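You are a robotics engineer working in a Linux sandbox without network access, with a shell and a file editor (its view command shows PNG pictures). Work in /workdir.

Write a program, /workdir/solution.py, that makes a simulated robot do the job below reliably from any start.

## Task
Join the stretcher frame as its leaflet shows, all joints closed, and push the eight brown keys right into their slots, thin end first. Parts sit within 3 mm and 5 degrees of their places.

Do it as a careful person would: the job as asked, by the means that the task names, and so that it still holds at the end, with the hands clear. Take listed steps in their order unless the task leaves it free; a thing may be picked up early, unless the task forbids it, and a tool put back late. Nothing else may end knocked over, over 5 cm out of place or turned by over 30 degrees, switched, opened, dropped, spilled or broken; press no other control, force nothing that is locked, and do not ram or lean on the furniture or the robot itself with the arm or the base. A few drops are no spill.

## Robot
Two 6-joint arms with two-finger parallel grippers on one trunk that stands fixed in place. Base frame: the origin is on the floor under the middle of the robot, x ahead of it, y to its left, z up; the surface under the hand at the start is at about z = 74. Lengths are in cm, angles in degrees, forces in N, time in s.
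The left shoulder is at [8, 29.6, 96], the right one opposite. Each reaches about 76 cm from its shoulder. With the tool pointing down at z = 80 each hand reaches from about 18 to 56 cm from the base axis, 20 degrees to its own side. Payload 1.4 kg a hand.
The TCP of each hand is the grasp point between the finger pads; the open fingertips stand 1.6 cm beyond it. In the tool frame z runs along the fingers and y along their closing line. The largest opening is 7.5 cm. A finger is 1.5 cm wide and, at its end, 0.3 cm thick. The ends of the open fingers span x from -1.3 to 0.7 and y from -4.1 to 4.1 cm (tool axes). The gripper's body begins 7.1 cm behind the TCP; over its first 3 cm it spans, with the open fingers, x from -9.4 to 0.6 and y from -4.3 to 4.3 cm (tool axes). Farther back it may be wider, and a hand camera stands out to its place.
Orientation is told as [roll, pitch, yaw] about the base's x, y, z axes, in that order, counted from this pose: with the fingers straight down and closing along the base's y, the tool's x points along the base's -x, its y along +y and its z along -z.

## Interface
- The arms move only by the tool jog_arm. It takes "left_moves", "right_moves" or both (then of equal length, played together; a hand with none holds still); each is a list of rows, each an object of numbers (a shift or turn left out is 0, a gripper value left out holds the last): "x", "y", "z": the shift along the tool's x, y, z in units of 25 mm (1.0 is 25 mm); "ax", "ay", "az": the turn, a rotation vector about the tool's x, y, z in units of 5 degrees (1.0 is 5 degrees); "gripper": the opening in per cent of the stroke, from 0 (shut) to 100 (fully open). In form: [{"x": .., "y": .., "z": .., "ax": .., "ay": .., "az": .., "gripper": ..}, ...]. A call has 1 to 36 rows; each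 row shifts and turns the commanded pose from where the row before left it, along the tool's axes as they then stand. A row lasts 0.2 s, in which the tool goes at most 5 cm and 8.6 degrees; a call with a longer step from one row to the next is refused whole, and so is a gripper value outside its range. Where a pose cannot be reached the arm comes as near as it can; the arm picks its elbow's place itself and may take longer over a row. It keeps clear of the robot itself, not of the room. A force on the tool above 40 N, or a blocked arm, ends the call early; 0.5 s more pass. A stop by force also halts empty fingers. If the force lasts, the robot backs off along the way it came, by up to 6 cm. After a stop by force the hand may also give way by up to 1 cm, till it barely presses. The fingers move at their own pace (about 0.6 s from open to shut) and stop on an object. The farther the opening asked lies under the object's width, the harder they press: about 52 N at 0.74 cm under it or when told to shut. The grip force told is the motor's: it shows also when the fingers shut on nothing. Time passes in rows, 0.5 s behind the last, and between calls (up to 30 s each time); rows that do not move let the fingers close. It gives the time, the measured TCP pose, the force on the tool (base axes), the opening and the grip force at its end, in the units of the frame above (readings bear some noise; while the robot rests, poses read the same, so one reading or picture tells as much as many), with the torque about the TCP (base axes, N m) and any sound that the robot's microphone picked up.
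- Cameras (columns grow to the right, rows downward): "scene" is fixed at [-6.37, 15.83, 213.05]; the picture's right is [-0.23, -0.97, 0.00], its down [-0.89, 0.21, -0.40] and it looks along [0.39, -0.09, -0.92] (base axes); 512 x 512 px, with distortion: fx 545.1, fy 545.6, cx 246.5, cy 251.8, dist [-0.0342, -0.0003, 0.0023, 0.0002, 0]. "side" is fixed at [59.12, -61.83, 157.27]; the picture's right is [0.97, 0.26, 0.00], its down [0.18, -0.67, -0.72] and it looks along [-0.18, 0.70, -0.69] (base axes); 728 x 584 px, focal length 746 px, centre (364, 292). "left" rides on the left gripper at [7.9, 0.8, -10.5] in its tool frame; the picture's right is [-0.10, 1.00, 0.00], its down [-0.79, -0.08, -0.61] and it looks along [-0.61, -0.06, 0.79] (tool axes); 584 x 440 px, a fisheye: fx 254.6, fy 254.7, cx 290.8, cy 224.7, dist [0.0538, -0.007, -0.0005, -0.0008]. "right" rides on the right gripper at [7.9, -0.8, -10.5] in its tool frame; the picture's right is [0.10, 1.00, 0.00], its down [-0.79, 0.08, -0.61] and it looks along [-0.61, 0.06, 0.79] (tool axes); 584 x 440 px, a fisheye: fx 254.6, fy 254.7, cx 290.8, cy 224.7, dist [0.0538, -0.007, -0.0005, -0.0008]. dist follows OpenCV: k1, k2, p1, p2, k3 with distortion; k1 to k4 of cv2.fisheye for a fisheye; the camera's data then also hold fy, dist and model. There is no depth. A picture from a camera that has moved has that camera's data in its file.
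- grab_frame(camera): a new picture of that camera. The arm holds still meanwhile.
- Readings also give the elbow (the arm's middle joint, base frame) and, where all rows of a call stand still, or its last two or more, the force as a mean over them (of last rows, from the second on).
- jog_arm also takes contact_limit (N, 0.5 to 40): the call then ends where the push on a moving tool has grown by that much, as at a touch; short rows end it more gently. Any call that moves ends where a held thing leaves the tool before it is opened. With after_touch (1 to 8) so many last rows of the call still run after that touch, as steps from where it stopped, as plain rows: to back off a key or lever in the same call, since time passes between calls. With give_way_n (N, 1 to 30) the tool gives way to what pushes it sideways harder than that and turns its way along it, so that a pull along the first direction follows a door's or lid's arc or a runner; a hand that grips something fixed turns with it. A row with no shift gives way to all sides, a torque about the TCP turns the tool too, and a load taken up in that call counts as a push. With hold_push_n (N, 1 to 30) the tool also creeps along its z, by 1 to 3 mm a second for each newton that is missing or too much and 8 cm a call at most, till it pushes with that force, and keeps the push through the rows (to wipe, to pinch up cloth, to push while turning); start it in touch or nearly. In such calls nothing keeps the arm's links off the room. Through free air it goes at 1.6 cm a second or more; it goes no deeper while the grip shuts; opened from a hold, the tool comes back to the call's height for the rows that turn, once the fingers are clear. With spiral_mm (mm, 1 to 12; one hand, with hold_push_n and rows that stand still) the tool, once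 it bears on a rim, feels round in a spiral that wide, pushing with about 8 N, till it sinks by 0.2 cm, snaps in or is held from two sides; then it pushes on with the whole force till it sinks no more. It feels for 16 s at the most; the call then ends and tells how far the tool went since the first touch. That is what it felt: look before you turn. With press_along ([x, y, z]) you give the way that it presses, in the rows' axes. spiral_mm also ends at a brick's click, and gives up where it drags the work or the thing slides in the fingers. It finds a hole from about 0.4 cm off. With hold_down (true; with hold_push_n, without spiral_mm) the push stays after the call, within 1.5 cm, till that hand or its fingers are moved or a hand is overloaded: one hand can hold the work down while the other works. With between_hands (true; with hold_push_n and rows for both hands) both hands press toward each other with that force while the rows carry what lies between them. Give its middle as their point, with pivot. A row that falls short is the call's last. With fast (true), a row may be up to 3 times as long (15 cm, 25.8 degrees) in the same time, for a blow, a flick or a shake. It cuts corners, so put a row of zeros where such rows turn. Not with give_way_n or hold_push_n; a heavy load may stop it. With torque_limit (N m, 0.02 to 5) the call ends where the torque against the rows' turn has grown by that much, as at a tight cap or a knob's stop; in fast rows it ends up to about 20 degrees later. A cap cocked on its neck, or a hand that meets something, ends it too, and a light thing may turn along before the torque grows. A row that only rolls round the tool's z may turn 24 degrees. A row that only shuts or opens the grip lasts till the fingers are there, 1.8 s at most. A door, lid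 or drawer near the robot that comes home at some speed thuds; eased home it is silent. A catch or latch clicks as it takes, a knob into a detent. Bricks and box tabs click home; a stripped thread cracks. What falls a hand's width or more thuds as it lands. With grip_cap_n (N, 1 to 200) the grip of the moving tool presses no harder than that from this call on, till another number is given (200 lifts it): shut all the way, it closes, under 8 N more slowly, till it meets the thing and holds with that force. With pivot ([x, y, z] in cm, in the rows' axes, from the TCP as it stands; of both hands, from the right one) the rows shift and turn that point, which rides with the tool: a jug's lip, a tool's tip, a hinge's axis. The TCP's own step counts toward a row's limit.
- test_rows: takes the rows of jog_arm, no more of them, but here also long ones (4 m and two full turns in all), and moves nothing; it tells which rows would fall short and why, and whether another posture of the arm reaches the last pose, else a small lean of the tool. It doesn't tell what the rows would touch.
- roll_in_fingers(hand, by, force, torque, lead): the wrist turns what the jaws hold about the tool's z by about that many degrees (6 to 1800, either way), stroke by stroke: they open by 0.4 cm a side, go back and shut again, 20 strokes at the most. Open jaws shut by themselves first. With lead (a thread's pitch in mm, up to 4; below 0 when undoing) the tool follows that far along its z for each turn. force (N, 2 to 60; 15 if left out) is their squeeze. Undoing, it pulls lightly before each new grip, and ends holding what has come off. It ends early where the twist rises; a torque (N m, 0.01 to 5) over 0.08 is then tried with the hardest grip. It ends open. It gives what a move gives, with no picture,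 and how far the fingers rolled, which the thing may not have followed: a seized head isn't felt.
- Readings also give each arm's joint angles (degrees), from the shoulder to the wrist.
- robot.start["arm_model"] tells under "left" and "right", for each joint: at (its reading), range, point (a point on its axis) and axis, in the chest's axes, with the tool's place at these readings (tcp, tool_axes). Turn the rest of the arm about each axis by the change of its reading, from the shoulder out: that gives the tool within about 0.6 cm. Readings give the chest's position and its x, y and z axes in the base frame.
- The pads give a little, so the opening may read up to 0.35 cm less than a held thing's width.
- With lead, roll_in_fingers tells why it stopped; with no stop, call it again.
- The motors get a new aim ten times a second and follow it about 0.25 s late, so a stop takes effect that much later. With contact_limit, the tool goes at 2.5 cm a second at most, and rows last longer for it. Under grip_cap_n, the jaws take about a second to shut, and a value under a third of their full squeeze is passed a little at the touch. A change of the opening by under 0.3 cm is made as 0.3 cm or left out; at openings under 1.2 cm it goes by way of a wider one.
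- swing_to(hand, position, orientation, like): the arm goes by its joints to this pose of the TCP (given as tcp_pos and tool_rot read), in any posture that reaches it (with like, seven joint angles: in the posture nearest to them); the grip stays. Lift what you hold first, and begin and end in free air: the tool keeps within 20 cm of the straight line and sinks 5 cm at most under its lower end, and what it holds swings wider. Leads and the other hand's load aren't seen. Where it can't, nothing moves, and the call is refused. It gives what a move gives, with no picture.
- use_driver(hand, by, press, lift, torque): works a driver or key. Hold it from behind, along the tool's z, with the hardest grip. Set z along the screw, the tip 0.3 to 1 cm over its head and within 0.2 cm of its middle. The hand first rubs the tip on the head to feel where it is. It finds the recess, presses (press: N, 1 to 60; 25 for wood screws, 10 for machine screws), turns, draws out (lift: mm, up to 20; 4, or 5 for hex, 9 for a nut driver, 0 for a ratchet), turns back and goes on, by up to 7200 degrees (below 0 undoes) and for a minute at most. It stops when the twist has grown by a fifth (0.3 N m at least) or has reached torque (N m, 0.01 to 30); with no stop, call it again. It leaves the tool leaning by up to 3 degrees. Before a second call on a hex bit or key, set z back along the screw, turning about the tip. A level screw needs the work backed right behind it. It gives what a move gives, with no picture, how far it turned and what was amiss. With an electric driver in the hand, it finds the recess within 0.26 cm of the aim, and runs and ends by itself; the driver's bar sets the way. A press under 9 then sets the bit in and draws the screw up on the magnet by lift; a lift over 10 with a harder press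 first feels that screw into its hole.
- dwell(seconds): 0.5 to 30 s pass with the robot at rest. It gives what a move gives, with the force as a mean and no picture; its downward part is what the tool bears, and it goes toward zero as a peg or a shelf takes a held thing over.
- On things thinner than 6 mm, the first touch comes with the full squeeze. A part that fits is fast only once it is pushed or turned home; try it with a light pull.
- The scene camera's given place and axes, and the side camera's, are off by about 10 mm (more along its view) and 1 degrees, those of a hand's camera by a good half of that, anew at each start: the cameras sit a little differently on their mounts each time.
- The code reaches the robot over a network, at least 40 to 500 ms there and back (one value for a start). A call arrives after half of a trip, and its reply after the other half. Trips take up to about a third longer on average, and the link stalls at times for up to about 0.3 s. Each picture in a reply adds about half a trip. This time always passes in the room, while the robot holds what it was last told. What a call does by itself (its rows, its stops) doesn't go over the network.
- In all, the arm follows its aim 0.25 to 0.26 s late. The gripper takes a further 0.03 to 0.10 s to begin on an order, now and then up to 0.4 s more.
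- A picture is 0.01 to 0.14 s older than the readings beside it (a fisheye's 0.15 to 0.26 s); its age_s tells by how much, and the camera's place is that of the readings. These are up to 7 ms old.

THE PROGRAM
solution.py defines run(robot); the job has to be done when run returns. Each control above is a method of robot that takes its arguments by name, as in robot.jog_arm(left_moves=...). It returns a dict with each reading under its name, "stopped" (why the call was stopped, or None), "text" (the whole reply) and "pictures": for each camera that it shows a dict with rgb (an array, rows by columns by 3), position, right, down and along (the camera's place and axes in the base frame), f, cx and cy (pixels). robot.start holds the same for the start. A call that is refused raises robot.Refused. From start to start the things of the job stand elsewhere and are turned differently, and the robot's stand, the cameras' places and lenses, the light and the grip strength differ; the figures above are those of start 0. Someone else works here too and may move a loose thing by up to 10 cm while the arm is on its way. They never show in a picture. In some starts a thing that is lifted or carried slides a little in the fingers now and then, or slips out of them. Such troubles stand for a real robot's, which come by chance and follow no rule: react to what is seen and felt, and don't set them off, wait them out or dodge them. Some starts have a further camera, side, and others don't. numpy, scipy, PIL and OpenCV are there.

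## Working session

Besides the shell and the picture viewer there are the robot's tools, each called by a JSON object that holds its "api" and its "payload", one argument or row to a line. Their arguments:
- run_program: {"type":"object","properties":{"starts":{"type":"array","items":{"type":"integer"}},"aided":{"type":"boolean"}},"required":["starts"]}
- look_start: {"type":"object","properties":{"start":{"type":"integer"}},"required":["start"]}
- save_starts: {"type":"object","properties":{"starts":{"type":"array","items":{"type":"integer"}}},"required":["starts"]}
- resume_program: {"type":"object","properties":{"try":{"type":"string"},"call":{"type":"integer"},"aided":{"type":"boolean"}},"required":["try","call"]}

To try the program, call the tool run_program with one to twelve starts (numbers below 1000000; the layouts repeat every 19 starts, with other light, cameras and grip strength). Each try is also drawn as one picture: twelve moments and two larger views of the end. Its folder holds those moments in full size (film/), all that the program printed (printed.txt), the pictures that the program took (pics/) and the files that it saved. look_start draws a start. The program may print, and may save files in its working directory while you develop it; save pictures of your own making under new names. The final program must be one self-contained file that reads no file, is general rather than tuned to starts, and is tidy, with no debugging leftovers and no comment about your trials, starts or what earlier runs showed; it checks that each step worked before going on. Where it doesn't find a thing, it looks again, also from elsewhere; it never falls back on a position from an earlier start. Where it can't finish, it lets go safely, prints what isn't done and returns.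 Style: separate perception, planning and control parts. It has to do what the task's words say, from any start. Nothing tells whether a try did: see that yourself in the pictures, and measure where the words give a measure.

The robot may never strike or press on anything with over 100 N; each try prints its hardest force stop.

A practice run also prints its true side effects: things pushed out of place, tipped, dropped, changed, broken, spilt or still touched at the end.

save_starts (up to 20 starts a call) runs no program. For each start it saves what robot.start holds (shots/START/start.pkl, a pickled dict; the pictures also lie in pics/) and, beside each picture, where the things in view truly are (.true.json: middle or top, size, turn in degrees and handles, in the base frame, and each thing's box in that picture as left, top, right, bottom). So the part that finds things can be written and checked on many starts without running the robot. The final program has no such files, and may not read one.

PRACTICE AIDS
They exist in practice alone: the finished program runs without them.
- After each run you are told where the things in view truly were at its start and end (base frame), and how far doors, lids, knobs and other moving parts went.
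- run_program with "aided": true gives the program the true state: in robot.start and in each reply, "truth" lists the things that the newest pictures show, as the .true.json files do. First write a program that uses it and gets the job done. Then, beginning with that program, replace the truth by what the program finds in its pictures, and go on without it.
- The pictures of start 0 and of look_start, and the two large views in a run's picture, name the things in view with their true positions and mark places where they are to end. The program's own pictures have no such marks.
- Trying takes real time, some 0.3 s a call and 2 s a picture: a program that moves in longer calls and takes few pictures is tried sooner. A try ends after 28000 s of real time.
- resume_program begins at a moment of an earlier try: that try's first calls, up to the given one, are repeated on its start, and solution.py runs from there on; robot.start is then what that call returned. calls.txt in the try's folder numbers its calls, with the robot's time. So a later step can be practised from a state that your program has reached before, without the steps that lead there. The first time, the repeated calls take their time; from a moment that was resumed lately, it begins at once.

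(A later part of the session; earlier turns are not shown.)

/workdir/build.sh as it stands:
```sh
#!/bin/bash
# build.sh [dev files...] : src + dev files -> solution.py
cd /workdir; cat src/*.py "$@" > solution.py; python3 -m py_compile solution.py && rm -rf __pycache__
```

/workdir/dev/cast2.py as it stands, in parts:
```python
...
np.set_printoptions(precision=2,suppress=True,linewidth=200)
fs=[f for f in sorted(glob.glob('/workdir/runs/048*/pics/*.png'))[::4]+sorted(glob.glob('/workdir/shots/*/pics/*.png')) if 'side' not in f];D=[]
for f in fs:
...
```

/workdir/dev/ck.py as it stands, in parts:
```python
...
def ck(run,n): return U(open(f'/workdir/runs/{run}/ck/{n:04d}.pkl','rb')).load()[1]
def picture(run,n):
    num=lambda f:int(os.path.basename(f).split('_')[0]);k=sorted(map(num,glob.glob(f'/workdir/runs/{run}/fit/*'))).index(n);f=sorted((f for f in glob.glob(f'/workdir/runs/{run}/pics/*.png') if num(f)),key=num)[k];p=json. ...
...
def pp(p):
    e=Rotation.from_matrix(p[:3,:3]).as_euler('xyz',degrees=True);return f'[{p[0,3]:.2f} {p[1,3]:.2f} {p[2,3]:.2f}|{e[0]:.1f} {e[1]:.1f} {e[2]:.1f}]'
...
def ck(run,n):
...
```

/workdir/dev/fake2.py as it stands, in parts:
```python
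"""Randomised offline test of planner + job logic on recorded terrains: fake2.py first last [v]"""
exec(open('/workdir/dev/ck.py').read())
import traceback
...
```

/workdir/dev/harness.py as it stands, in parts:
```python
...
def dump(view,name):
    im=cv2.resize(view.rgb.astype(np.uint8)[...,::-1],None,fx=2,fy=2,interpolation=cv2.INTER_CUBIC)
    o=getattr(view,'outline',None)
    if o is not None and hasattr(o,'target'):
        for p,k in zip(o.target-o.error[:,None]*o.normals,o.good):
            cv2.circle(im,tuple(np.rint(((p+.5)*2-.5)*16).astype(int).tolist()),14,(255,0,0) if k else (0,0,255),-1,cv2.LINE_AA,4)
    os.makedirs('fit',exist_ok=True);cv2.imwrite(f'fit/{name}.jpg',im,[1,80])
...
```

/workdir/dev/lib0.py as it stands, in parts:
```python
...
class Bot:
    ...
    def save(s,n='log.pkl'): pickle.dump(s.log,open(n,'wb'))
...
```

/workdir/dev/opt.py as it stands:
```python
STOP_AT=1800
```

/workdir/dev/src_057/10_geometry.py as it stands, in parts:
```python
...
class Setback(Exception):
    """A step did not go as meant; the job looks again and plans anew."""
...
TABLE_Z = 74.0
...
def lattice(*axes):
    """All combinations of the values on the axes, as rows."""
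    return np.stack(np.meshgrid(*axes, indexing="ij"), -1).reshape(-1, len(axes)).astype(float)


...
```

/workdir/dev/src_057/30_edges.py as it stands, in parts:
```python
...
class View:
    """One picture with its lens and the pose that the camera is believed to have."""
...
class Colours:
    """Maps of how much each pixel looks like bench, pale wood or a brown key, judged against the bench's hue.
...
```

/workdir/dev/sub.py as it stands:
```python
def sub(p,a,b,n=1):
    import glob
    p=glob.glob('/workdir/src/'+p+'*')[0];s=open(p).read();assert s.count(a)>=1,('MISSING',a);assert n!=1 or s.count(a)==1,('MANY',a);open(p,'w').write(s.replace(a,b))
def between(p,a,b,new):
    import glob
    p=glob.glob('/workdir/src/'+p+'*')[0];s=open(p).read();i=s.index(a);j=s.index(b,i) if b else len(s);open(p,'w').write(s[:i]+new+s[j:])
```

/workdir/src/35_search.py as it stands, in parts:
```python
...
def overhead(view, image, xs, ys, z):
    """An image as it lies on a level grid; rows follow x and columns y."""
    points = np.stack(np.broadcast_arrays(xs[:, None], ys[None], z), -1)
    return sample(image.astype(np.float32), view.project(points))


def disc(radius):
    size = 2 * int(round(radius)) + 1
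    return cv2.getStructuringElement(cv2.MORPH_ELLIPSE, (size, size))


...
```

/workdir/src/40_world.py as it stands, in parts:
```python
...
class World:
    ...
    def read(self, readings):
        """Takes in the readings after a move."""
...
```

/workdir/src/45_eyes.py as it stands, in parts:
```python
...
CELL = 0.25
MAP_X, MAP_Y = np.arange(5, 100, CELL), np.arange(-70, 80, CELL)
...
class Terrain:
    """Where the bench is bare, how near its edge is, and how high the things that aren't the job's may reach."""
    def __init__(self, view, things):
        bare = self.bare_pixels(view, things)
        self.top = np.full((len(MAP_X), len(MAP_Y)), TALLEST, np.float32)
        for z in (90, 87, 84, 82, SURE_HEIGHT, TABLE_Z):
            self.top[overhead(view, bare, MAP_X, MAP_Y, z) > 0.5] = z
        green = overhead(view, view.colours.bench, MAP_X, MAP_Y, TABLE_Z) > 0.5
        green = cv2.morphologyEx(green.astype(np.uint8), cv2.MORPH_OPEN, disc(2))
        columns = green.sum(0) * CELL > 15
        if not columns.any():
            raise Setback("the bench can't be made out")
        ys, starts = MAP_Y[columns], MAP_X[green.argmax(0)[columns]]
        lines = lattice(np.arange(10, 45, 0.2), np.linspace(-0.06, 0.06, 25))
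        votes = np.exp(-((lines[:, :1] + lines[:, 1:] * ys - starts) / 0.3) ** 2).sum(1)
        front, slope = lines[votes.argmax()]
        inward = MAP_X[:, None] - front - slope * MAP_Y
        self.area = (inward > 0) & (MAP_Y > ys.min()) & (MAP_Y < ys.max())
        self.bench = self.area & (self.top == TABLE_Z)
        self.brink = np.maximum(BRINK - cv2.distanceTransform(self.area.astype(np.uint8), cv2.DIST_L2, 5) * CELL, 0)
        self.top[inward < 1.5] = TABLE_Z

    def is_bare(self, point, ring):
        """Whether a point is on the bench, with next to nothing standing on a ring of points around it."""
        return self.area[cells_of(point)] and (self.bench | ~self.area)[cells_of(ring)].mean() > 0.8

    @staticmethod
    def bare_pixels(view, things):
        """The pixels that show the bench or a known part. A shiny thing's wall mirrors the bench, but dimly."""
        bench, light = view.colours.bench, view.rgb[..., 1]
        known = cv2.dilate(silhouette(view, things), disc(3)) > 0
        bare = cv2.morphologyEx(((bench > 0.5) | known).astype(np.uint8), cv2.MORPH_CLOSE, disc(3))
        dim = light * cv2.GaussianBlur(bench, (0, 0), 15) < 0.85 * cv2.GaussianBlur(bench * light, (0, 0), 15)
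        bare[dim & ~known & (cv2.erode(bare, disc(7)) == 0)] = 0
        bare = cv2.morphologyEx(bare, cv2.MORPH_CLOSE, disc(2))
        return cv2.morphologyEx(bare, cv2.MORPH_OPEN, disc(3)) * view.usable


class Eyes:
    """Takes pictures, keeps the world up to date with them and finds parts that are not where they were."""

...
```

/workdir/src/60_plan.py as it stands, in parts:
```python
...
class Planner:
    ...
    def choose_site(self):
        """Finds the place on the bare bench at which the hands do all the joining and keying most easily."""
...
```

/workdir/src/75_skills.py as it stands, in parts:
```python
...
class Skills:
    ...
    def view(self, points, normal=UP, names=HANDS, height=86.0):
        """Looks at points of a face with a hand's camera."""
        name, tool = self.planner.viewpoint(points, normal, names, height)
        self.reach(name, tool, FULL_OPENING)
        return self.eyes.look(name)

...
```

View /workdir/pics/m.png

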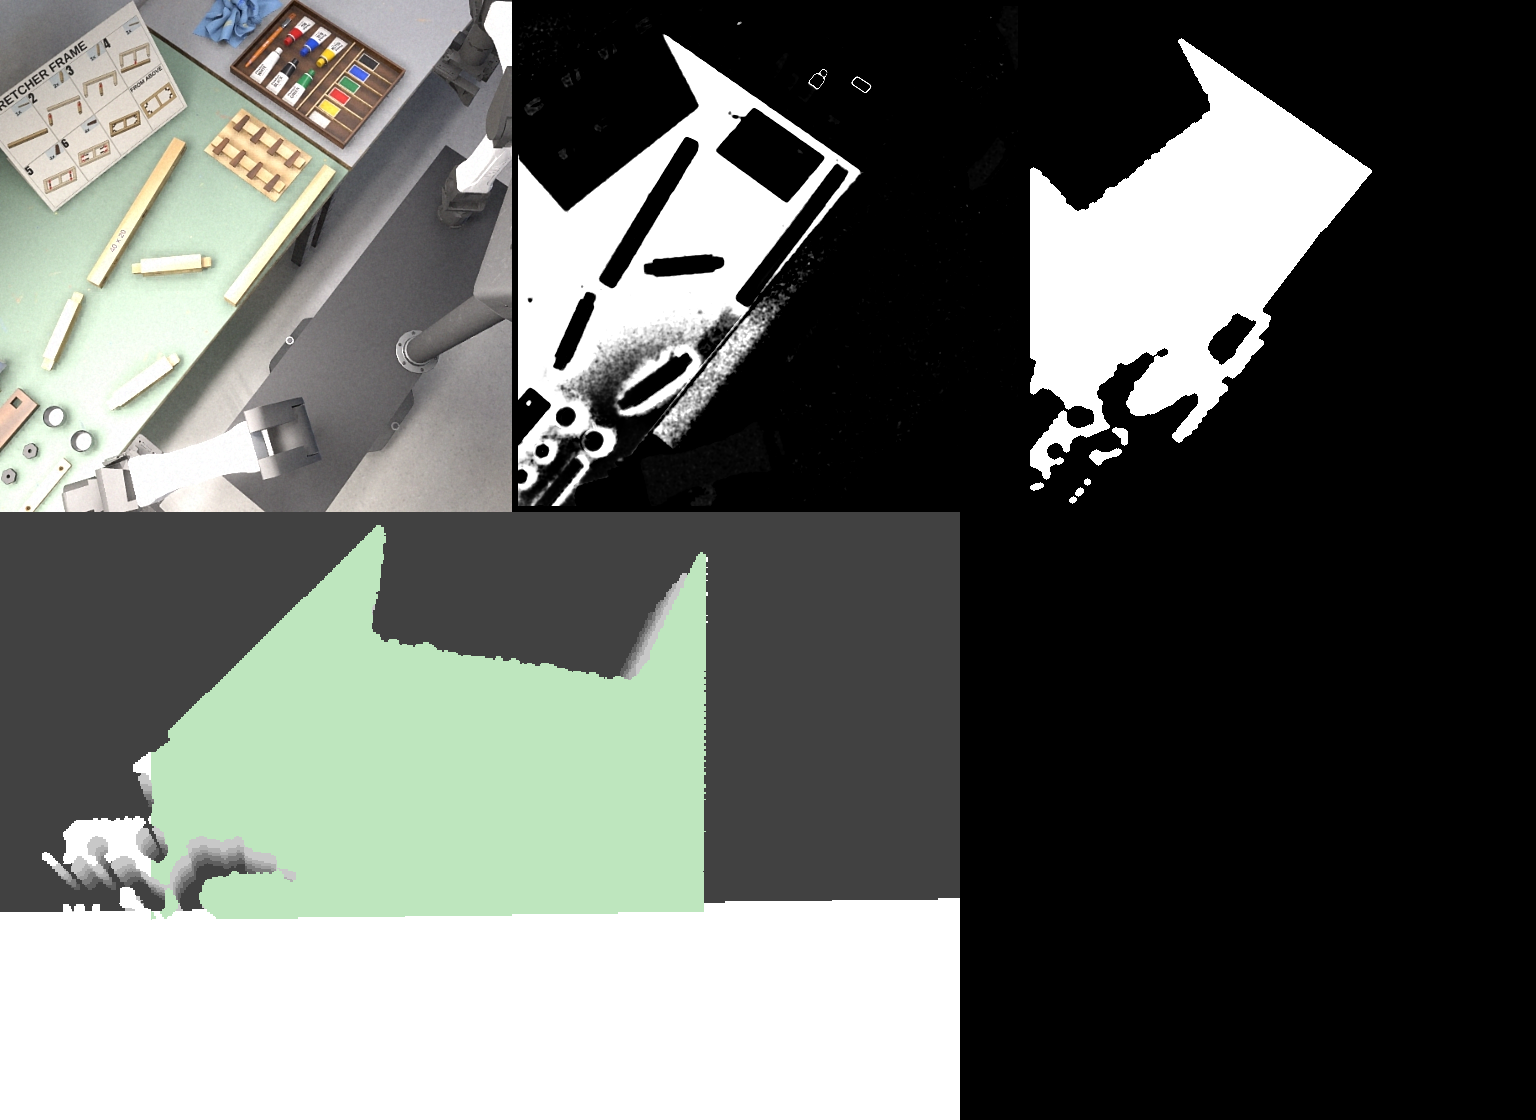

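```bash
cd /workdir && cat > /tmp/a.py <<'E'
exec(open('/workdir/dev/ck.py').read())
np.set_printoptions(precision=2,suppress=True)
run='060_start125'
p,_=picture(run,24);sm=cv2.GaussianBlur(p['rgb'].astype(np.float32),(0,0),1.5);l=np.log(sm+5)
for x,y in [(240,230),(180,200),(40,250),(170,300),(140,325),(110,350),(90,370),(85,400),(130,420),(200,330),(190,350),(200,380),(240,330),(280,260),(300,420),(100,60),(130,390),(60,330),(170,265),(300,20)]:
    print((x,y),sm[y,x].round(),np.array([l[y,x,0]-l[y,x,1],l[y,x,1]-l[y,x,2]]))
E
python3 /tmp/a.py; grep -n "colours\.\(bench\|wood\|glare\)" src/*.py
cat > /tmp/sheen.py <<'E'
exec(open('/workdir/dev/ck.py').read())
def load(f):
    p=json.load(open(f[:-3]+'json'));p['rgb']=np.array(Image.open(f).convert('RGB'));return p
seen={}
for d in glob.glob('/workdir/shots/*'): seen[int(os.path.basename(d))]=d+'/pics/000_scene.png'
for d in sorted(glob.glob('/workdir/runs/*_start*')):
    fs=sorted(glob.glob(d+'/pics/*_scene.png'))
    if fs and int(os.path.basename(d)[:3])>20 and os.path.basename(fs[0]).startswith('000'): seen[int(d.split('start')[-1])]=fs[min(1,len(fs)-1)]
json.dump(seen,open('/tmp/scenes.json','w'));print(len(seen))
# how much pale greenish area is not taken for bench
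out=[]
for k,f in seen.items():
    v=View(load(f));c=Colours(v);sm=cv2.GaussianBlur(v.rgb,(0,0),1.2);l=np.log(sm+5)
    g=(l[...,1]-l[...,0])+(l[...,1]-l[...,2]);m=np.median(g[c.bench>.9]);br=l[...,1]-np.median(l[...,1][c.bench>.9])
    cand=((g>0.45*m)&(br>0.1)&(l[...,1]>l[...,0]+0.02)&(c.bench<.5)).astype(np.uint8)
    cand=cv2.morphologyEx(cand,cv2.MORPH_OPEN,disc(2))
    out.append((int(cand.sum()),k))
out.sort(reverse=True);print(out[:30])
ims=[]
for n,k in out[:12]:
    p=load(seen[k]);c=Colours(View(p));im=np.hstack([p['rgb'],np.dstack([np.uint8(c.bench*255)]*3)]);im=cv2.resize(im,None,fx=.6,fy=.6,interpolation=cv2.INTER_AREA);cv2.putText(im,str(k),(5,20),0,.7,(255,0,0),2);ims.append(im)
Image.fromarray(np.vstack([np.hstack(ims[i:i+3]) for i in range(0,12,3)])).save('/workdir/pics/m.png')
E
python3 /tmp/sheen.py
```

```text
(240, 230) [215. 239. 214.] [-0.1   0.11]
(180, 200) [198. 220. 198.] [-0.1  0.1]
(40, 250) [187. 209. 186.] [-0.11  0.11]
(170, 300) [236. 254. 234.] [-0.07  0.08]
(140, 325) [242. 254. 240.] [-0.05  0.06]
(110, 350) [247. 254. 244.] [-0.03  0.04]
(90, 370) [248. 254. 244.] [-0.03  0.04]
(85, 400) [252. 253. 249.] [-0.    0.02]
(130, 420) [254. 254. 252.] [-0.    0.01]
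(200, 330) [243. 254. 242.] [-0.04  0.05]
(190, 350) [245. 254. 243.] [-0.04  0.05]
(200, 380) [ 97. 100.  92.] [-0.02  0.08]
(240, 330) [84. 87. 81.] [-0.04  0.07]
(280, 260) [82. 78. 72.] [0.04 0.09]
(300, 420) [92. 90. 91.] [ 0.02 -0.01]
(100, 60) [205. 197. 190.] [0.04 0.04]
(130, 390) [252. 253. 253.] [-0. -0.]
(60, 330) [253. 253. 253.] [ 0. -0.]
(170, 265) [255. 254. 237.] [0.   0.07]
(300, 20) [160. 144. 137.] [0.11 0.05]
src/30_edges.py:284:    contrast = view.colours.wood - view.colours.bench
src/35_search.py:56:        image = np.maximum(view.colours.wood, view.colours.glare * view.fisheye)
src/35_search.py:113:    colour = sample(colours.key if body.shape is KEY else np.maximum(colours.wood, colours.glare), pixels)
src/45_eyes.py:26:        green = overhead(view, view.colours.bench, MAP_X, MAP_Y, TABLE_Z) > 0.5
src/45_eyes.py:48:        bench, light = view.colours.bench, view.rgb[..., 1]
208
[(13053, 5026), (1980, 105), (1152, 345678), (919, 92), (907, 5030), (834, 5037), (784, 104), (768, 5009), (689, 100), (669, 5062), (623, 5032), (620, 62), (607, 5078), (605, 56), (598, 5001), (571, 107), (559, 88), (551, 5076), (551, 5042), (550, 89), (546, 5050), (537, 5077), (533, 5021), (529, 5035), (526, 65), (520, 5041), (498, 5039), (496, 5013), (485, 712345), (485, 13)]
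```

View /workdir/pics/m.png

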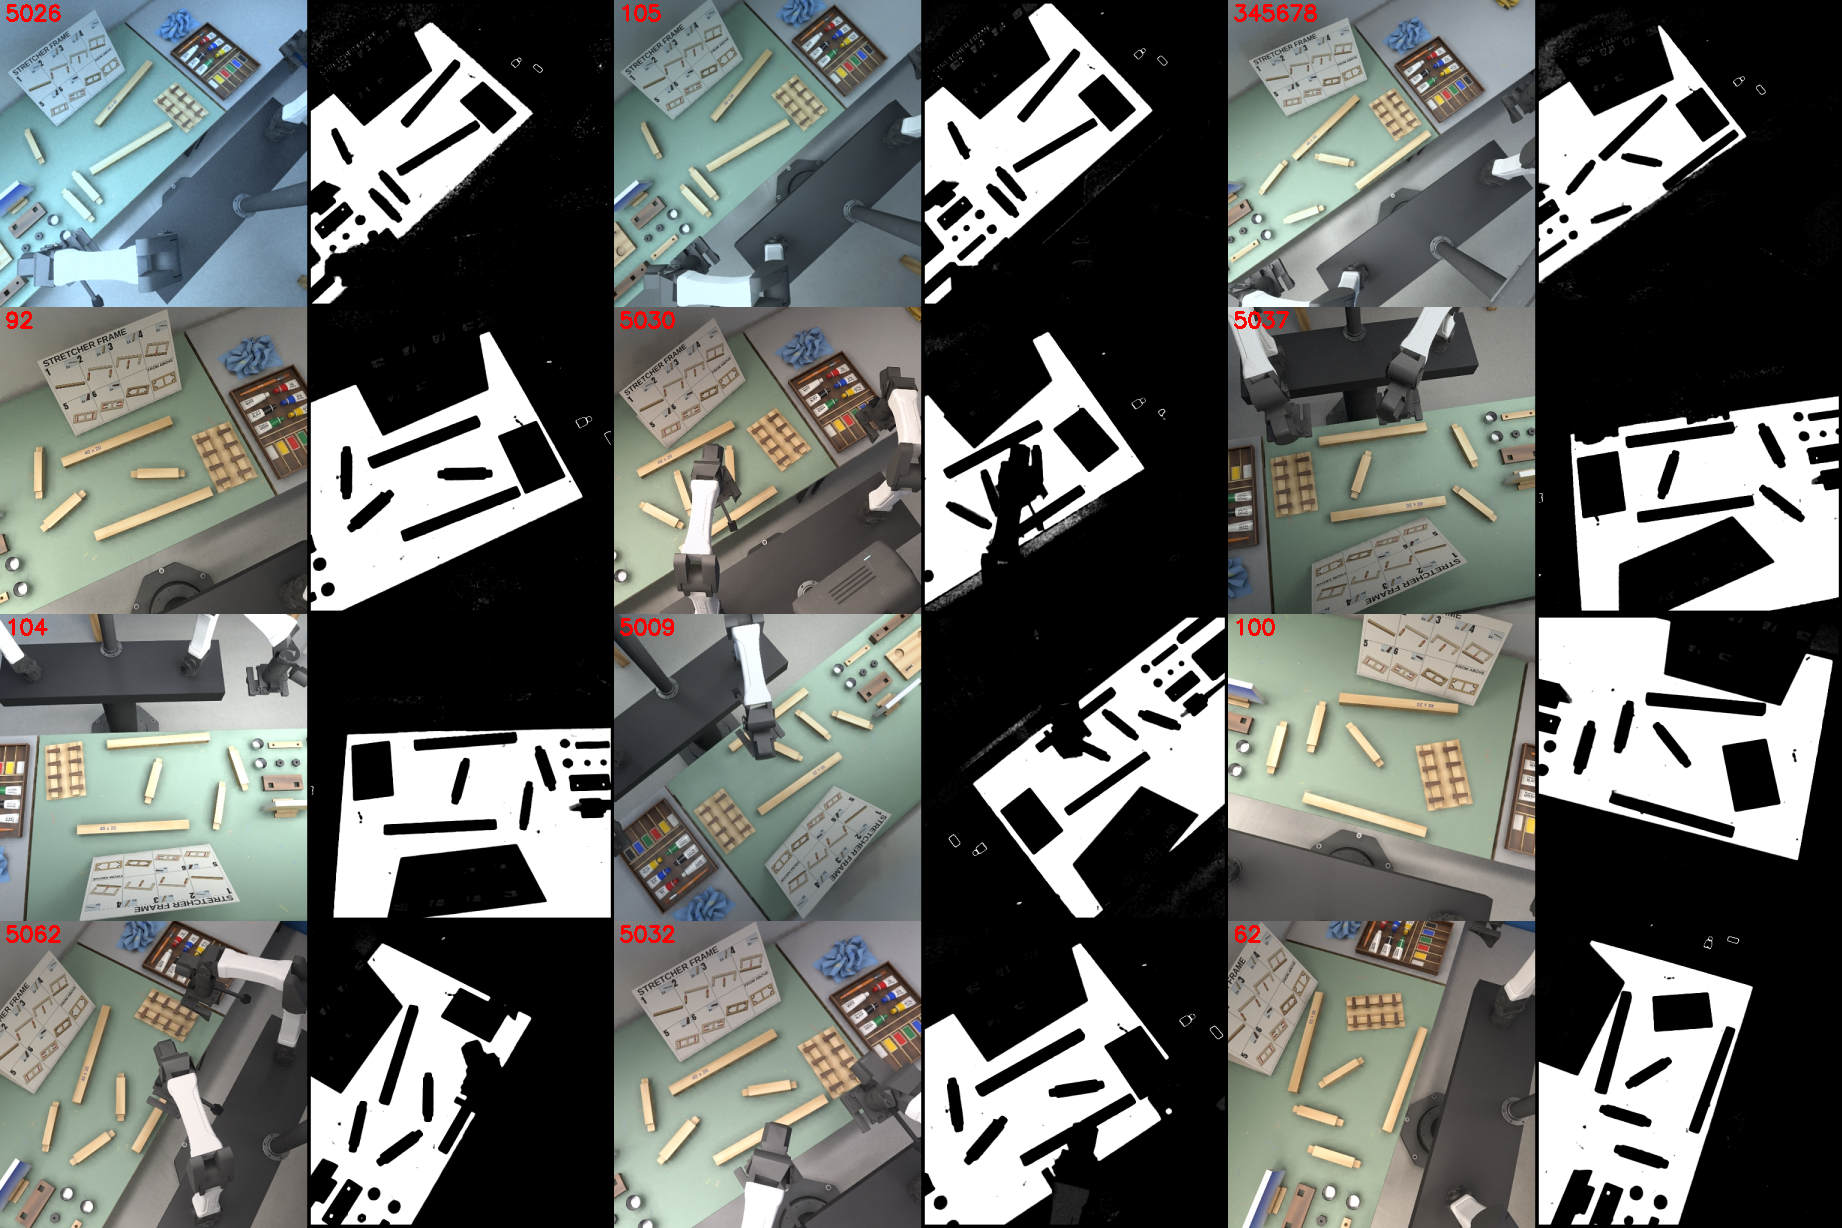

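```bash
cd /workdir && cat > /tmp/e.py <<'E'
exec(open('/workdir/dev/sub.py').read())
sub('45','''        bare = self.bare_pixels(view, things)
''','''        bench = np.maximum(view.colours.bench, self.washed_out(view))
        bare = self.bare_pixels(view, bench, things)
''')
sub('45','''        green = overhead(view, view.colours.bench, MAP_X''','''        green = overhead(view, bench, MAP_X''')
sub('45','''    @staticmethod
    def bare_pixels(view, things):
        """The pixels that show the bench or a known part. A shiny thing's wall mirrors the bench, but dimly."""
        bench, light = view.colours.bench, view.rgb[..., 1]
''','''    @staticmethod
    def washed_out(view):
        """The patches into which the bench fades without an edge, where it is too bright to show its hue."""
        smooth = cv2.GaussianBlur(view.rgb, (0, 0), 1.0)
        even = cv2.morphologyEx(smooth, cv2.MORPH_GRADIENT, disc(1)).max(2) < 8
        count, labels = cv2.connectedComponents(((smooth[..., 1] > 245) & even).astype(np.uint8))
        greens = np.bincount(labels[view.colours.bench > 0.9], minlength=count)
        return ((greens[labels] > 200) & (labels > 0)).astype(np.float32)

    @staticmethod
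    def bare_pixels(view, bench, things):
        """The pixels that show the bench or a known part. A shiny thing's wall mirrors the bench, but dimly."""
        light = view.rgb[..., 1]
''')
E
python3 /tmp/e.py; cat > /tmp/a.py <<'E'
exec(open('/workdir/dev/ck.py').read())
run='060_start125'
J=ck(run,24)
p,_=picture(run,24);v=View(p);v.pose=J.world.scene_pose;c=Colours(v);v.colours=c
t=J.eyes.terrain=Terrain(v,J.world.things);J.planner.choose_site();print(pp(J.planner.site))
im=cv2.cvtColor(np.uint8(255-(t.top-74)*10),8);im[t.bench]=(190,230,190)
im=cv2.resize(im[::-1,::-1][90:330],None,fx=1.6,fy=1.6,interpolation=cv2.INTER_NEAREST)
w=Terrain.washed_out(v);bare=Terrain.bare_pixels(v,np.maximum(w,c.bench),J.world.things)
a=np.hstack([p['rgb'],np.dstack([np.uint8(w*255)]*3),np.dstack([np.uint8(bare*255)]*3)])
out=np.zeros((512+im.shape[0],max(a.shape[1],im.shape[1]),3),np.uint8);out[:512,:a.shape[1]]=a;out[512:,:im.shape[1]]=im
Image.fromarray(out).save('/workdir/pics/m.png')
def load(f):
    p=json.load(open(f[:-3]+'json'));p['rgb']=np.array(Image.open(f).convert('RGB'));return p
for k,f in json.load(open('/tmp/scenes.json')).items():
    v=View(load(f));v.colours=Colours(v);w=Terrain.washed_out(v)
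    if w.any(): print(k,int(w.sum()),int(((w>0)&(v.colours.bench<.5)).sum()))
E
python3 /tmp/a.py; grep -n -A12 "^def overhead" src/*.py
```

```text
[60.75 30.00 75.70|0.0 0.0 90.0]
5001 569 146
5006 1905 8
5016 10986 450
5036 678 0
5053 1417 29
5096 4921 149
59 5053 244
66 1429 256
104 4931 199
106 18075 2517
119 4075 2
712345 369 56
999001 418 0
125 19136 7879
src/35_search.py:22:def overhead(view, image, xs, ys, z):
src/35_search.py-23-    """An image as it lies on a level grid; rows follow x and columns y."""
src/35_search.py-24-    points = np.stack(np.broadcast_arrays(xs[:, None], ys[None], z), -1)
src/35_search.py-25-    return sample(image.astype(np.float32), view.project(points))
src/35_search.py-26-
src/35_search.py-27-
src/35_search.py-28-def disc(radius):
src/35_search.py-29-    size = 2 * int(round(radius)) + 1
src/35_search.py-30-    return cv2.getStructuringElement(cv2.MORPH_ELLIPSE, (size, size))
src/35_search.py-31-
src/35_search.py-32-
src/35_search.py-33-@functools.cache
src/35_search.py-34-def stencil(shape, yaw, step):
```

View /workdir/pics/m.png

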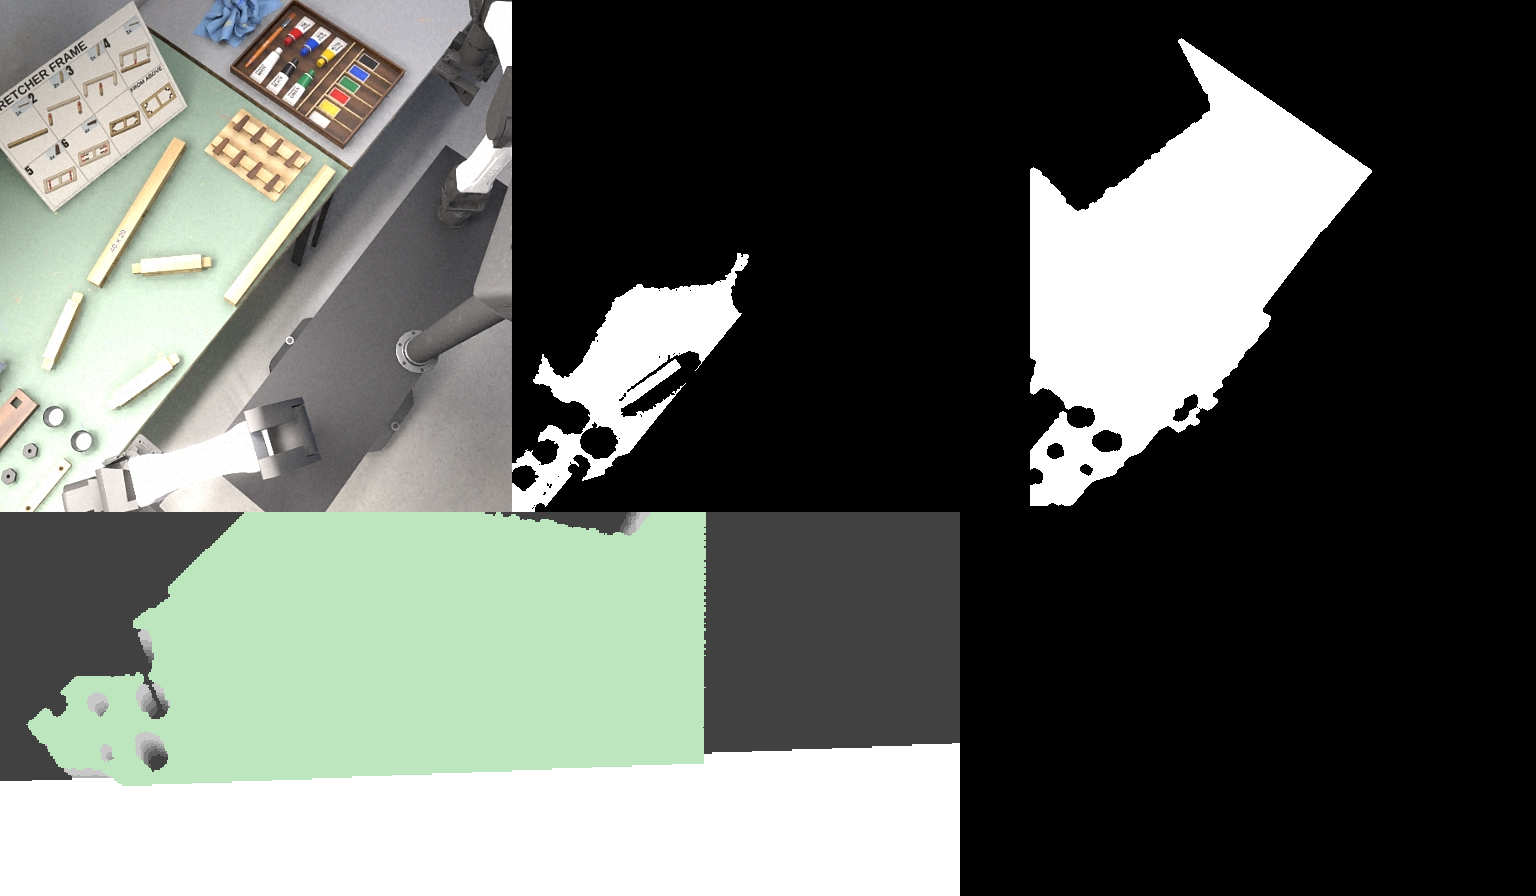

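```bash
cd /workdir && cat > /tmp/a.py <<'E'
exec(open('/workdir/dev/ck.py').read())
def load(f):
    p=json.load(open(f[:-3]+'json'));p['rgb']=np.array(Image.open(f).convert('RGB'));return p
def front(view,bench):
    green = overhead(view, bench, MAP_X, MAP_Y, TABLE_Z) > 0.5
    green = cv2.morphologyEx(green.astype(np.uint8), cv2.MORPH_OPEN, disc(2))
    columns = green.sum(0) * CELL > 15
    ys, starts = MAP_Y[columns], MAP_X[green.argmax(0)[columns]]
    lines = lattice(np.arange(10, 45, 0.2), np.linspace(-0.06, 0.06, 25))
    votes = np.exp(-((lines[:, :1] + lines[:, 1:] * ys - starts) / 0.3) ** 2).sum(1)
    f,s=lines[votes.argmax()];return round(f-20*s,1),round(f+40*s,1),round(votes.max()/len(ys),2),round(ys.min()),round(ys.max())
res=[]
for k,f in json.load(open('/tmp/scenes.json')).items():
    v=View(load(f));v.colours=Colours(v);b=np.maximum(v.colours.bench,Terrain.washed_out(v))
    light=v.rgb[...,1];m=np.median(light[b>.9])
    a=front(v,b);c=front(v,b*(light>0.6*m));res.append((int(k)%19,k,a,c))
for L,k,a,c in sorted(res):
    med=np.median([r[3][:2] for r in res if r[0]==L],0)
    if np.abs(np.array(a[:2])-c[:2]).max()>0.6 or np.abs(np.array(c[:2])-med).max()>3.5: print(L,k,*map(lambda t:tuple(map(float,t)),(a,c)),med)
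print(np.mean([r[2][2] for r in res]),np.mean([r[3][2] for r in res]))
E
python3 /tmp/a.py
```

```text
0 0 (22.7, 23.6, 0.69, -24.0, 69.0) (23.0, 23.6, 0.74, -24.0, 68.0) [27.4 27.4]
2 5094 (30.2, 30.2, 0.81, -41.0, 62.0) (30.2, 30.2, 0.77, -41.0, 62.0) [26.1 26.6]
2 78 (22.6, 22.6, 0.77, -42.0, 58.0) (22.9, 22.6, 0.81, -42.0, 57.0) [26.1 26.6]
3 5057 (17.5, 17.8, 0.62, -30.0, 80.0) (17.5, 17.8, 0.65, -30.0, 80.0) [21.2 20.9]
4 5096 (31.2, 31.8, 0.71, -26.0, 72.0) (31.5, 31.8, 0.73, -26.0, 72.0) [26.2 26.2]
5 5059 (25.7, 26.0, 0.52, -44.0, 48.0) (26.3, 26.0, 0.59, -44.0, 48.0) [26.2 26. ]
11 125 (37.6, 35.8, 0.25, -30.0, 80.0) (32.2, 33.4, 0.38, -30.0, 80.0) [31.3 31. ]
14 14 (26.2, 26.2, 0.44, -34.0, 57.0) (26.8, 26.2, 0.44, -34.0, 54.0) [27.  26.8]
18 132 (35.9, 35.6, 0.67, -43.0, 52.0) (35.9, 35.6, 0.89, -43.0, 52.0) [31.2 31.2]
18 5015 (34.9, 35.2, 0.73, -46.0, 50.0) (34.9, 35.2, 0.73, -46.0, 50.0) [31.2 31.2]
0.7112019230769231 0.7248076923076924
```

```bash
cd /workdir && cat > /tmp/e.py <<'E'
exec(open('/workdir/dev/sub.py').read())
sub('45','''        green = overhead(view, bench, MAP_X''','''        lit = view.rgb[..., 1] > 0.6 * np.percentile(view.rgb[..., 1][bench >= bench.max() / 2], 50)   # not the floor
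        green = overhead(view, bench * lit, MAP_X''')
sub('45','''np.percentile(view.rgb[..., 1][bench >= bench.max() / 2], 50)   # not the floor''','''np.median(view.rgb[bench >= bench.max() / 2, 1])     # the floor may look green, but dim''')
E
python3 /tmp/e.py; sed -n 17,62p src/45_eyes.py; cat > /tmp/a.py <<'E'
exec(open('/workdir/dev/ck.py').read())
run='060_start125'
for n in (3,24,29,33,41):
    J=ck(run,n)
    p,cam=picture(run,n);v=View(p);v.pose=J.world.scene_pose;c=Colours(v);v.colours=c
    t=J.eyes.terrain=Terrain(v,J.world.things);J.planner.sites=[];J.planner.choose_site();print(n,cam,pp(J.planner.site),J.planner.wait,[MAP_X[t.area[:,np.searchsorted(MAP_Y,y)].argmax()] for y in (-20,40)])
J=ck('059_start345678',353);t=J.eyes.terrain;print(pp(J.planner.site),[MAP_X[t.area[:,np.searchsorted(MAP_Y,y)].argmax()] for y in (-20,40)])
E
python3 /tmp/a.py
```

```text
class Terrain:
    """Where the bench is bare, how near its edge is, and how high the things that aren't the job's may reach."""

    def __init__(self, view, things):
        bench = np.maximum(view.colours.bench, self.washed_out(view))
        bare = self.bare_pixels(view, bench, things)
        self.top = np.full((len(MAP_X), len(MAP_Y)), TALLEST, np.float32)
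        for z in (90, 87, 84, 82, SURE_HEIGHT, TABLE_Z):
            self.top[overhead(view, bare, MAP_X, MAP_Y, z) > 0.5] = z
        lit = view.rgb[..., 1] > 0.6 * np.median(view.rgb[bench >= bench.max() / 2, 1])     # the floor may look green, but dim
        green = overhead(view, bench * lit, MAP_X, MAP_Y, TABLE_Z) > 0.5
        green = cv2.morphologyEx(green.astype(np.uint8), cv2.MORPH_OPEN, disc(2))
        columns = green.sum(0) * CELL > 15
        if not columns.any():
            raise Setback("the bench can't be made out")
        ys, starts = MAP_Y[columns], MAP_X[green.argmax(0)[columns]]
        lines = lattice(np.arange(10, 45, 0.2), np.linspace(-0.06, 0.06, 25))
        votes = np.exp(-((lines[:, :1] + lines[:, 1:] * ys - starts) / 0.3) ** 2).sum(1)
        front, slope = lines[votes.argmax()]
        inward = MAP_X[:, None] - front - slope * MAP_Y
        self.area = (inward > 0) & (MAP_Y > ys.min()) & (MAP_Y < ys.max())
        self.bench = self.area & (self.top == TABLE_Z)
        self.brink = np.maximum(BRINK - cv2.distanceTransform(self.area.astype(np.uint8), cv2.DIST_L2, 5) * CELL, 0)
        self.top[inward < 1.5] = TABLE_Z

    def is_bare(self, point, ring):
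        """Whether a point is on the bench, with next to nothing standing on a ring of points around it."""
        return self.area[cells_of(point)] and (self.bench | ~self.area)[cells_of(ring)].mean() > 0.8

    @staticmethod
    def washed_out(view):
        """The patches into which the bench fades without an edge, where it is too bright to show its hue."""
        smooth = cv2.GaussianBlur(view.rgb, (0, 0), 1.0)
        even = cv2.morphologyEx(smooth, cv2.MORPH_GRADIENT, disc(1)).max(2) < 8
        count, labels = cv2.connectedComponents(((smooth[..., 1] > 245) & even).astype(np.uint8))
        greens = np.bincount(labels[view.colours.bench > 0.9], minlength=count)
        return ((greens[labels] > 200) & (labels > 0)).astype(np.float32)

    @staticmethod
    def bare_pixels(view, bench, things):
        """The pixels that show the bench or a known part. A shiny thing's wall mirrors the bench, but dimly."""
        light = view.rgb[..., 1]
        known = cv2.dilate(silhouette(view, things), disc(3)) > 0
        bare = cv2.morphologyEx(((bench > 0.5) | known).astype(np.uint8), cv2.MORPH_CLOSE, disc(3))
        dim = light * cv2.GaussianBlur(bench, (0, 0), 15) < 0.85 * cv2.GaussianBlur(bench * light, (0, 0), 15)
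3 scene [57.75 26.00 75.70|0.0 0.0 90.0] 22.400000000000002 [np.float64(32.5), np.float64(33.25)]
24 scene [57.75 26.00 75.70|0.0 0.0 90.0] 22.400000000000002 [np.float64(32.25), np.float64(33.0)]
29 scene [57.75 26.00 75.70|0.0 0.0 90.0] 22.400000000000002 [np.float64(32.25), np.float64(33.0)]
33 scene [57.75 26.00 75.70|0.0 0.0 90.0] 22.400000000000002 [np.float64(32.25), np.float64(33.0)]
41 scene [57.75 28.00 75.70|0.0 0.0 90.0] 22.400000000000002 [np.float64(32.25), np.float64(33.0)]Traceback (most recent call last):
  File "/tmp/a.py", line 7, in <module>
    J=ck('059_start345678',353);t=J.eyes.terrain;print(pp(J.planner.site),[MAP_X[t.area[:,np.searchsorted(MAP_Y,y)].argmax()] for y in (-20,40)])
  File "<string>", line 14, in ck
  File "<string>", line 6, in ck
FileNotFoundError: [Errno 2] No such file or directory: '/workdir/runs/059_start345678/ck/0353.pkl'
```

```bash
cd /workdir && cat > /tmp/e.py <<'E'
exec(open('/workdir/dev/sub.py').read())
sub('45','''        lit = view.rgb[..., 1] > 0.6 * np.median(view.rgb[bench >= bench.max() / 2, 1])     # the floor may look green, but dim
        green = overhead(view, bench * lit, MAP_X, MAP_Y, TABLE_Z) > 0.5
        green = cv2.morphologyEx(green.astype(np.uint8), cv2.MORPH_OPEN, disc(2))
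        columns = green.sum(0) * CELL > 15
        if not columns.any():
            raise Setback("the bench can't be made out")
        ys, starts = MAP_Y[columns], MAP_X[green.argmax(0)[columns]]
        lines = lattice(np.arange(10, 45, 0.2), np.linspace(-0.06, 0.06, 25))
        votes = np.exp(-((lines[:, :1] + lines[:, 1:] * ys - starts) / 0.3) ** 2).sum(1)
        front, slope = lines[votes.argmax()]
        inward = MAP_X[:, None] - front - slope * MAP_Y
        self.area = (inward > 0) & (MAP_Y > ys.min()) & (MAP_Y < ys.max())
''','''        inward, span = self.front_edge(view, bench)
        self.area = (inward > 0) & span
''')
sub('45','''    @staticmethod
    def washed_out(view):''','''    @staticmethod
    def front_edge(view, bench):
        """How far each cell lies behind the bench's front edge, and which columns of cells the bench spans."""
        light = view.rgb[..., 1]
        lit = light > 0.6 * np.median(light[bench >= bench.max() / 2])      # the floor may look green too, but dim
        green = overhead(view, bench * lit, MAP_X, MAP_Y, TABLE_Z) > 0.5
        green = cv2.morphologyEx(green.astype(np.uint8), cv2.MORPH_OPEN, disc(2))
        columns = green.sum(0) * CELL > 15
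        if not columns.any():
            raise Setback("the bench can't be made out")
        ys, starts = MAP_Y[columns], MAP_X[green.argmax(0)[columns]]
        lines = lattice(np.arange(10, 45, 0.2), np.linspace(-0.06, 0.06, 25))
        votes = np.exp(-((lines[:, :1] + lines[:, 1:] * ys - starts) / 0.3) ** 2).sum(1)
        front, slope = lines[votes.argmax()]
        return MAP_X[:, None] - front - slope * MAP_Y, (MAP_Y > ys.min()) & (MAP_Y < ys.max())

    @staticmethod
    def washed_out(view):''')
E
python3 /tmp/e.py; ./build.sh; ls -t dev | head -30; python3 - <<'E'
import json
print(json.load(open('/workdir/shots/5001/pics/000_scene.true.json'))[:2] if True else 0)
E
```

```text
opt.py
ck.py
p.py
src_057
solution_057.py
src_056
harness.py
fake.py
src_055
firsts.json
st.sh
fake2.py
src_049
surv.py
cast2.py
slip.py
sv.py
cast.py
src_048
ex21.py
ky.py
mis.py
ex20.py
solution_037.py
pm.py
ks.py
rg.py
h.sh
tr.py
exp.py
Traceback (most recent call last):
  File "<stdin>", line 2, in <module>
KeyError: slice(None, 2, None)
```

{"api": "save_starts", "payload": {
  "starts": [6000,6001,6002,6003,6004,6005,6006,6007,6008,6009,6010,6011,6012,6013,6014,6015,6016,6017,6018,6019]
}}

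```text
shots/6000: start.pkl, pics/000_scene.true.json, pics/000_right.true.json, pics/000_left.true.json, pics/000_side.true.json
shots/6001: start.pkl, pics/000_scene.true.json, pics/000_right.true.json, pics/000_left.true.json, pics/000_side.true.json
shots/6002: start.pkl, pics/000_scene.true.json, pics/000_right.true.json, pics/000_left.true.json, pics/000_side.true.json
shots/6003: start.pkl, pics/000_scene.true.json, pics/000_right.true.json, pics/000_left.true.json, pics/000_side.true.json
shots/6004: start.pkl, pics/000_scene.true.json, pics/000_right.true.json, pics/000_left.true.json, pics/000_side.true.json
shots/6005: start.pkl, pics/000_scene.true.json, pics/000_right.true.json, pics/000_left.true.json, pics/000_side.true.json
shots/6006: start.pkl, pics/000_scene.true.json, pics/000_right.true.json, pics/000_left.true.json, pics/000_side.true.json
shots/6007: start.pkl, pics/000_scene.true.json, pics/000_right.true.json, pics/000_left.true.json, pics/000_side.true.json
shots/6008: start.pkl, pics/000_scene.true.json, pics/000_right.true.json, pics/000_left.true.json, pics/000_side.true.json
shots/6009: start.pkl, pics/000_scene.true.json, pics/000_right.true.json, pics/000_left.true.json, pics/000_side.true.json
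shots/6010: start.pkl, pics/000_scene.true.json, pics/000_right.true.json, pics/000_left.true.json, pics/000_side.true.json
shots/6011: start.pkl, pics/000_scene.true.json, pics/000_right.true.json, pics/000_left.true.json, pics/000_side.true.json
shots/6012: start.pkl, pics/000_scene.true.json, pics/000_right.true.json, pics/000_left.true.json, pics/000_side.true.json
shots/6013: start.pkl, pics/000_scene.true.json, pics/000_right.true.json, pics/000_left.true.json, pics/000_side.true.json
shots/6014: start.pkl, pics/000_scene.true.json, pics/000_right.true.json, pics/000_left.true.json, pics/000_side.true.json
shots/6015: start.pkl, pics/000_scene.true.json, pics/000_right.true.json, pics/000_left.true.json, pics/000_side.true.json
shots/6016: start.pkl, pics/000_scene.true.json, pics/000_right.true.json, pics/000_left.true.json, pics/000_side.true.json
shots/6017: start.pkl, pics/000_scene.true.json, pics/000_right.true.json, pics/000_left.true.json, pics/000_side.true.json
shots/6018: start.pkl, pics/000_scene.true.json, pics/000_right.true.json, pics/000_left.true.json, pics/000_side.true.json
shots/6019: start.pkl, pics/000_scene.true.json, pics/000_right.true.json, pics/000_left.true.json, pics/000_side.true.json
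```

```bash
cd /workdir && cat dev/sv.py | cut -c1-220 | head -30; echo ----; cat dev/surv.py | cut -c1-220 | head -30; python3 -c "
import json;d=json.load(open('/workdir/shots/5001/pics/000_scene.true.json'));print(str(d)[:600])"; echo "STOP_AT=60" > dev/opt.py && ./build.sh dev/harness.py dev/opt.py
```

```text
import cv2,numpy as np,sys
rows=[]
for s in sys.argv[1:]:
    ims=[cv2.imread(f'/workdir/shots/{s}/pics/000_{c}.png') for c in ('scene','left','right')]
    ims=[cv2.resize(i,(int(i.shape[1]*300/i.shape[0]),300),interpolation=cv2.INTER_AREA) for i in ims]
    r=np.hstack(ims);cv2.putText(r,s,(5,20),0,.7,(0,0,255),2);rows.append(r)
if len(rows)%2: rows.append(0*rows[0])
cv2.imwrite('/workdir/pics/m.png',np.vstack([np.hstack(rows[i:i+2]) for i in range(0,len(rows),2)]))
----
exec(open('/workdir/dev/lib.py').read())
class R:
    def __init__(s,st): s.start=st
    def grab_frame(s,camera): return s.start
for s in sys.argv[1:]:
    st=pickle.load(open(f'/workdir/shots/{s}/start.pkl','rb'));T=json.load(open(f'/workdir/shots/{s}/pics/000_scene.true.json'))
    T=T['things'] if isinstance(T,dict) else T
    E=Eyes(R(st));W=E.world
    try: E.survey()
    except Exception as e: print(s,'EXC',repr(e));continue
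    out='';bad=0
    for g,word in ((W.longs,'stretcher bar'),(W.pieces,''),(W.keys,'canvas key')):
        for t in g:
            if t.lost: out+='-';continue
            d=min([norm(np.array(x['centre'][:2])-t.pose[:2,3]) for x in T if word in x['name']] or [99]);out+='o' if d<5 else 'X';bad+=d>=5
        out+=' '
    print(s,'R' if not W.rack.lost else '-',out,'bench %d'%(E.terrain.bench.sum()*CELL**2),'BAD'*bool(bad),flush=True)
{'time_s': 0.0, 'things': [{'name': 'stamped stretcher bar', 'centre': [62.2, 9.4, 75.7], 'size': [40.0, 3.2, 3.4], 'yaw': -90.0, 'tilt': 0, 'foot_top_z': [74.0, 77.4], 'box': [121, 154, 244, 273]}, {'name': 'long stretcher bar', 'centre': [30.7, 12.2, 75.7], 'size': [40.0, 3.2, 3.4], 'yaw': 89.0, 'tilt': 0, 'foot_top_z': [74.0, 77.4], 'box': [208, 235, 336, 371]}, {'name': 'short stretcher bar', 'centre': [38.9, 43.3, 75.7], 'size': [3.2, 18.0, 3.4], 'yaw': -110.0, 'tilt': 0, 'foot_top_z': [74.0, 77.4], 'box': [131, 341, 173, 422]}, {'name': 'short stretcher bar', 'centre': [59.9, 43.5, 75.7]
```

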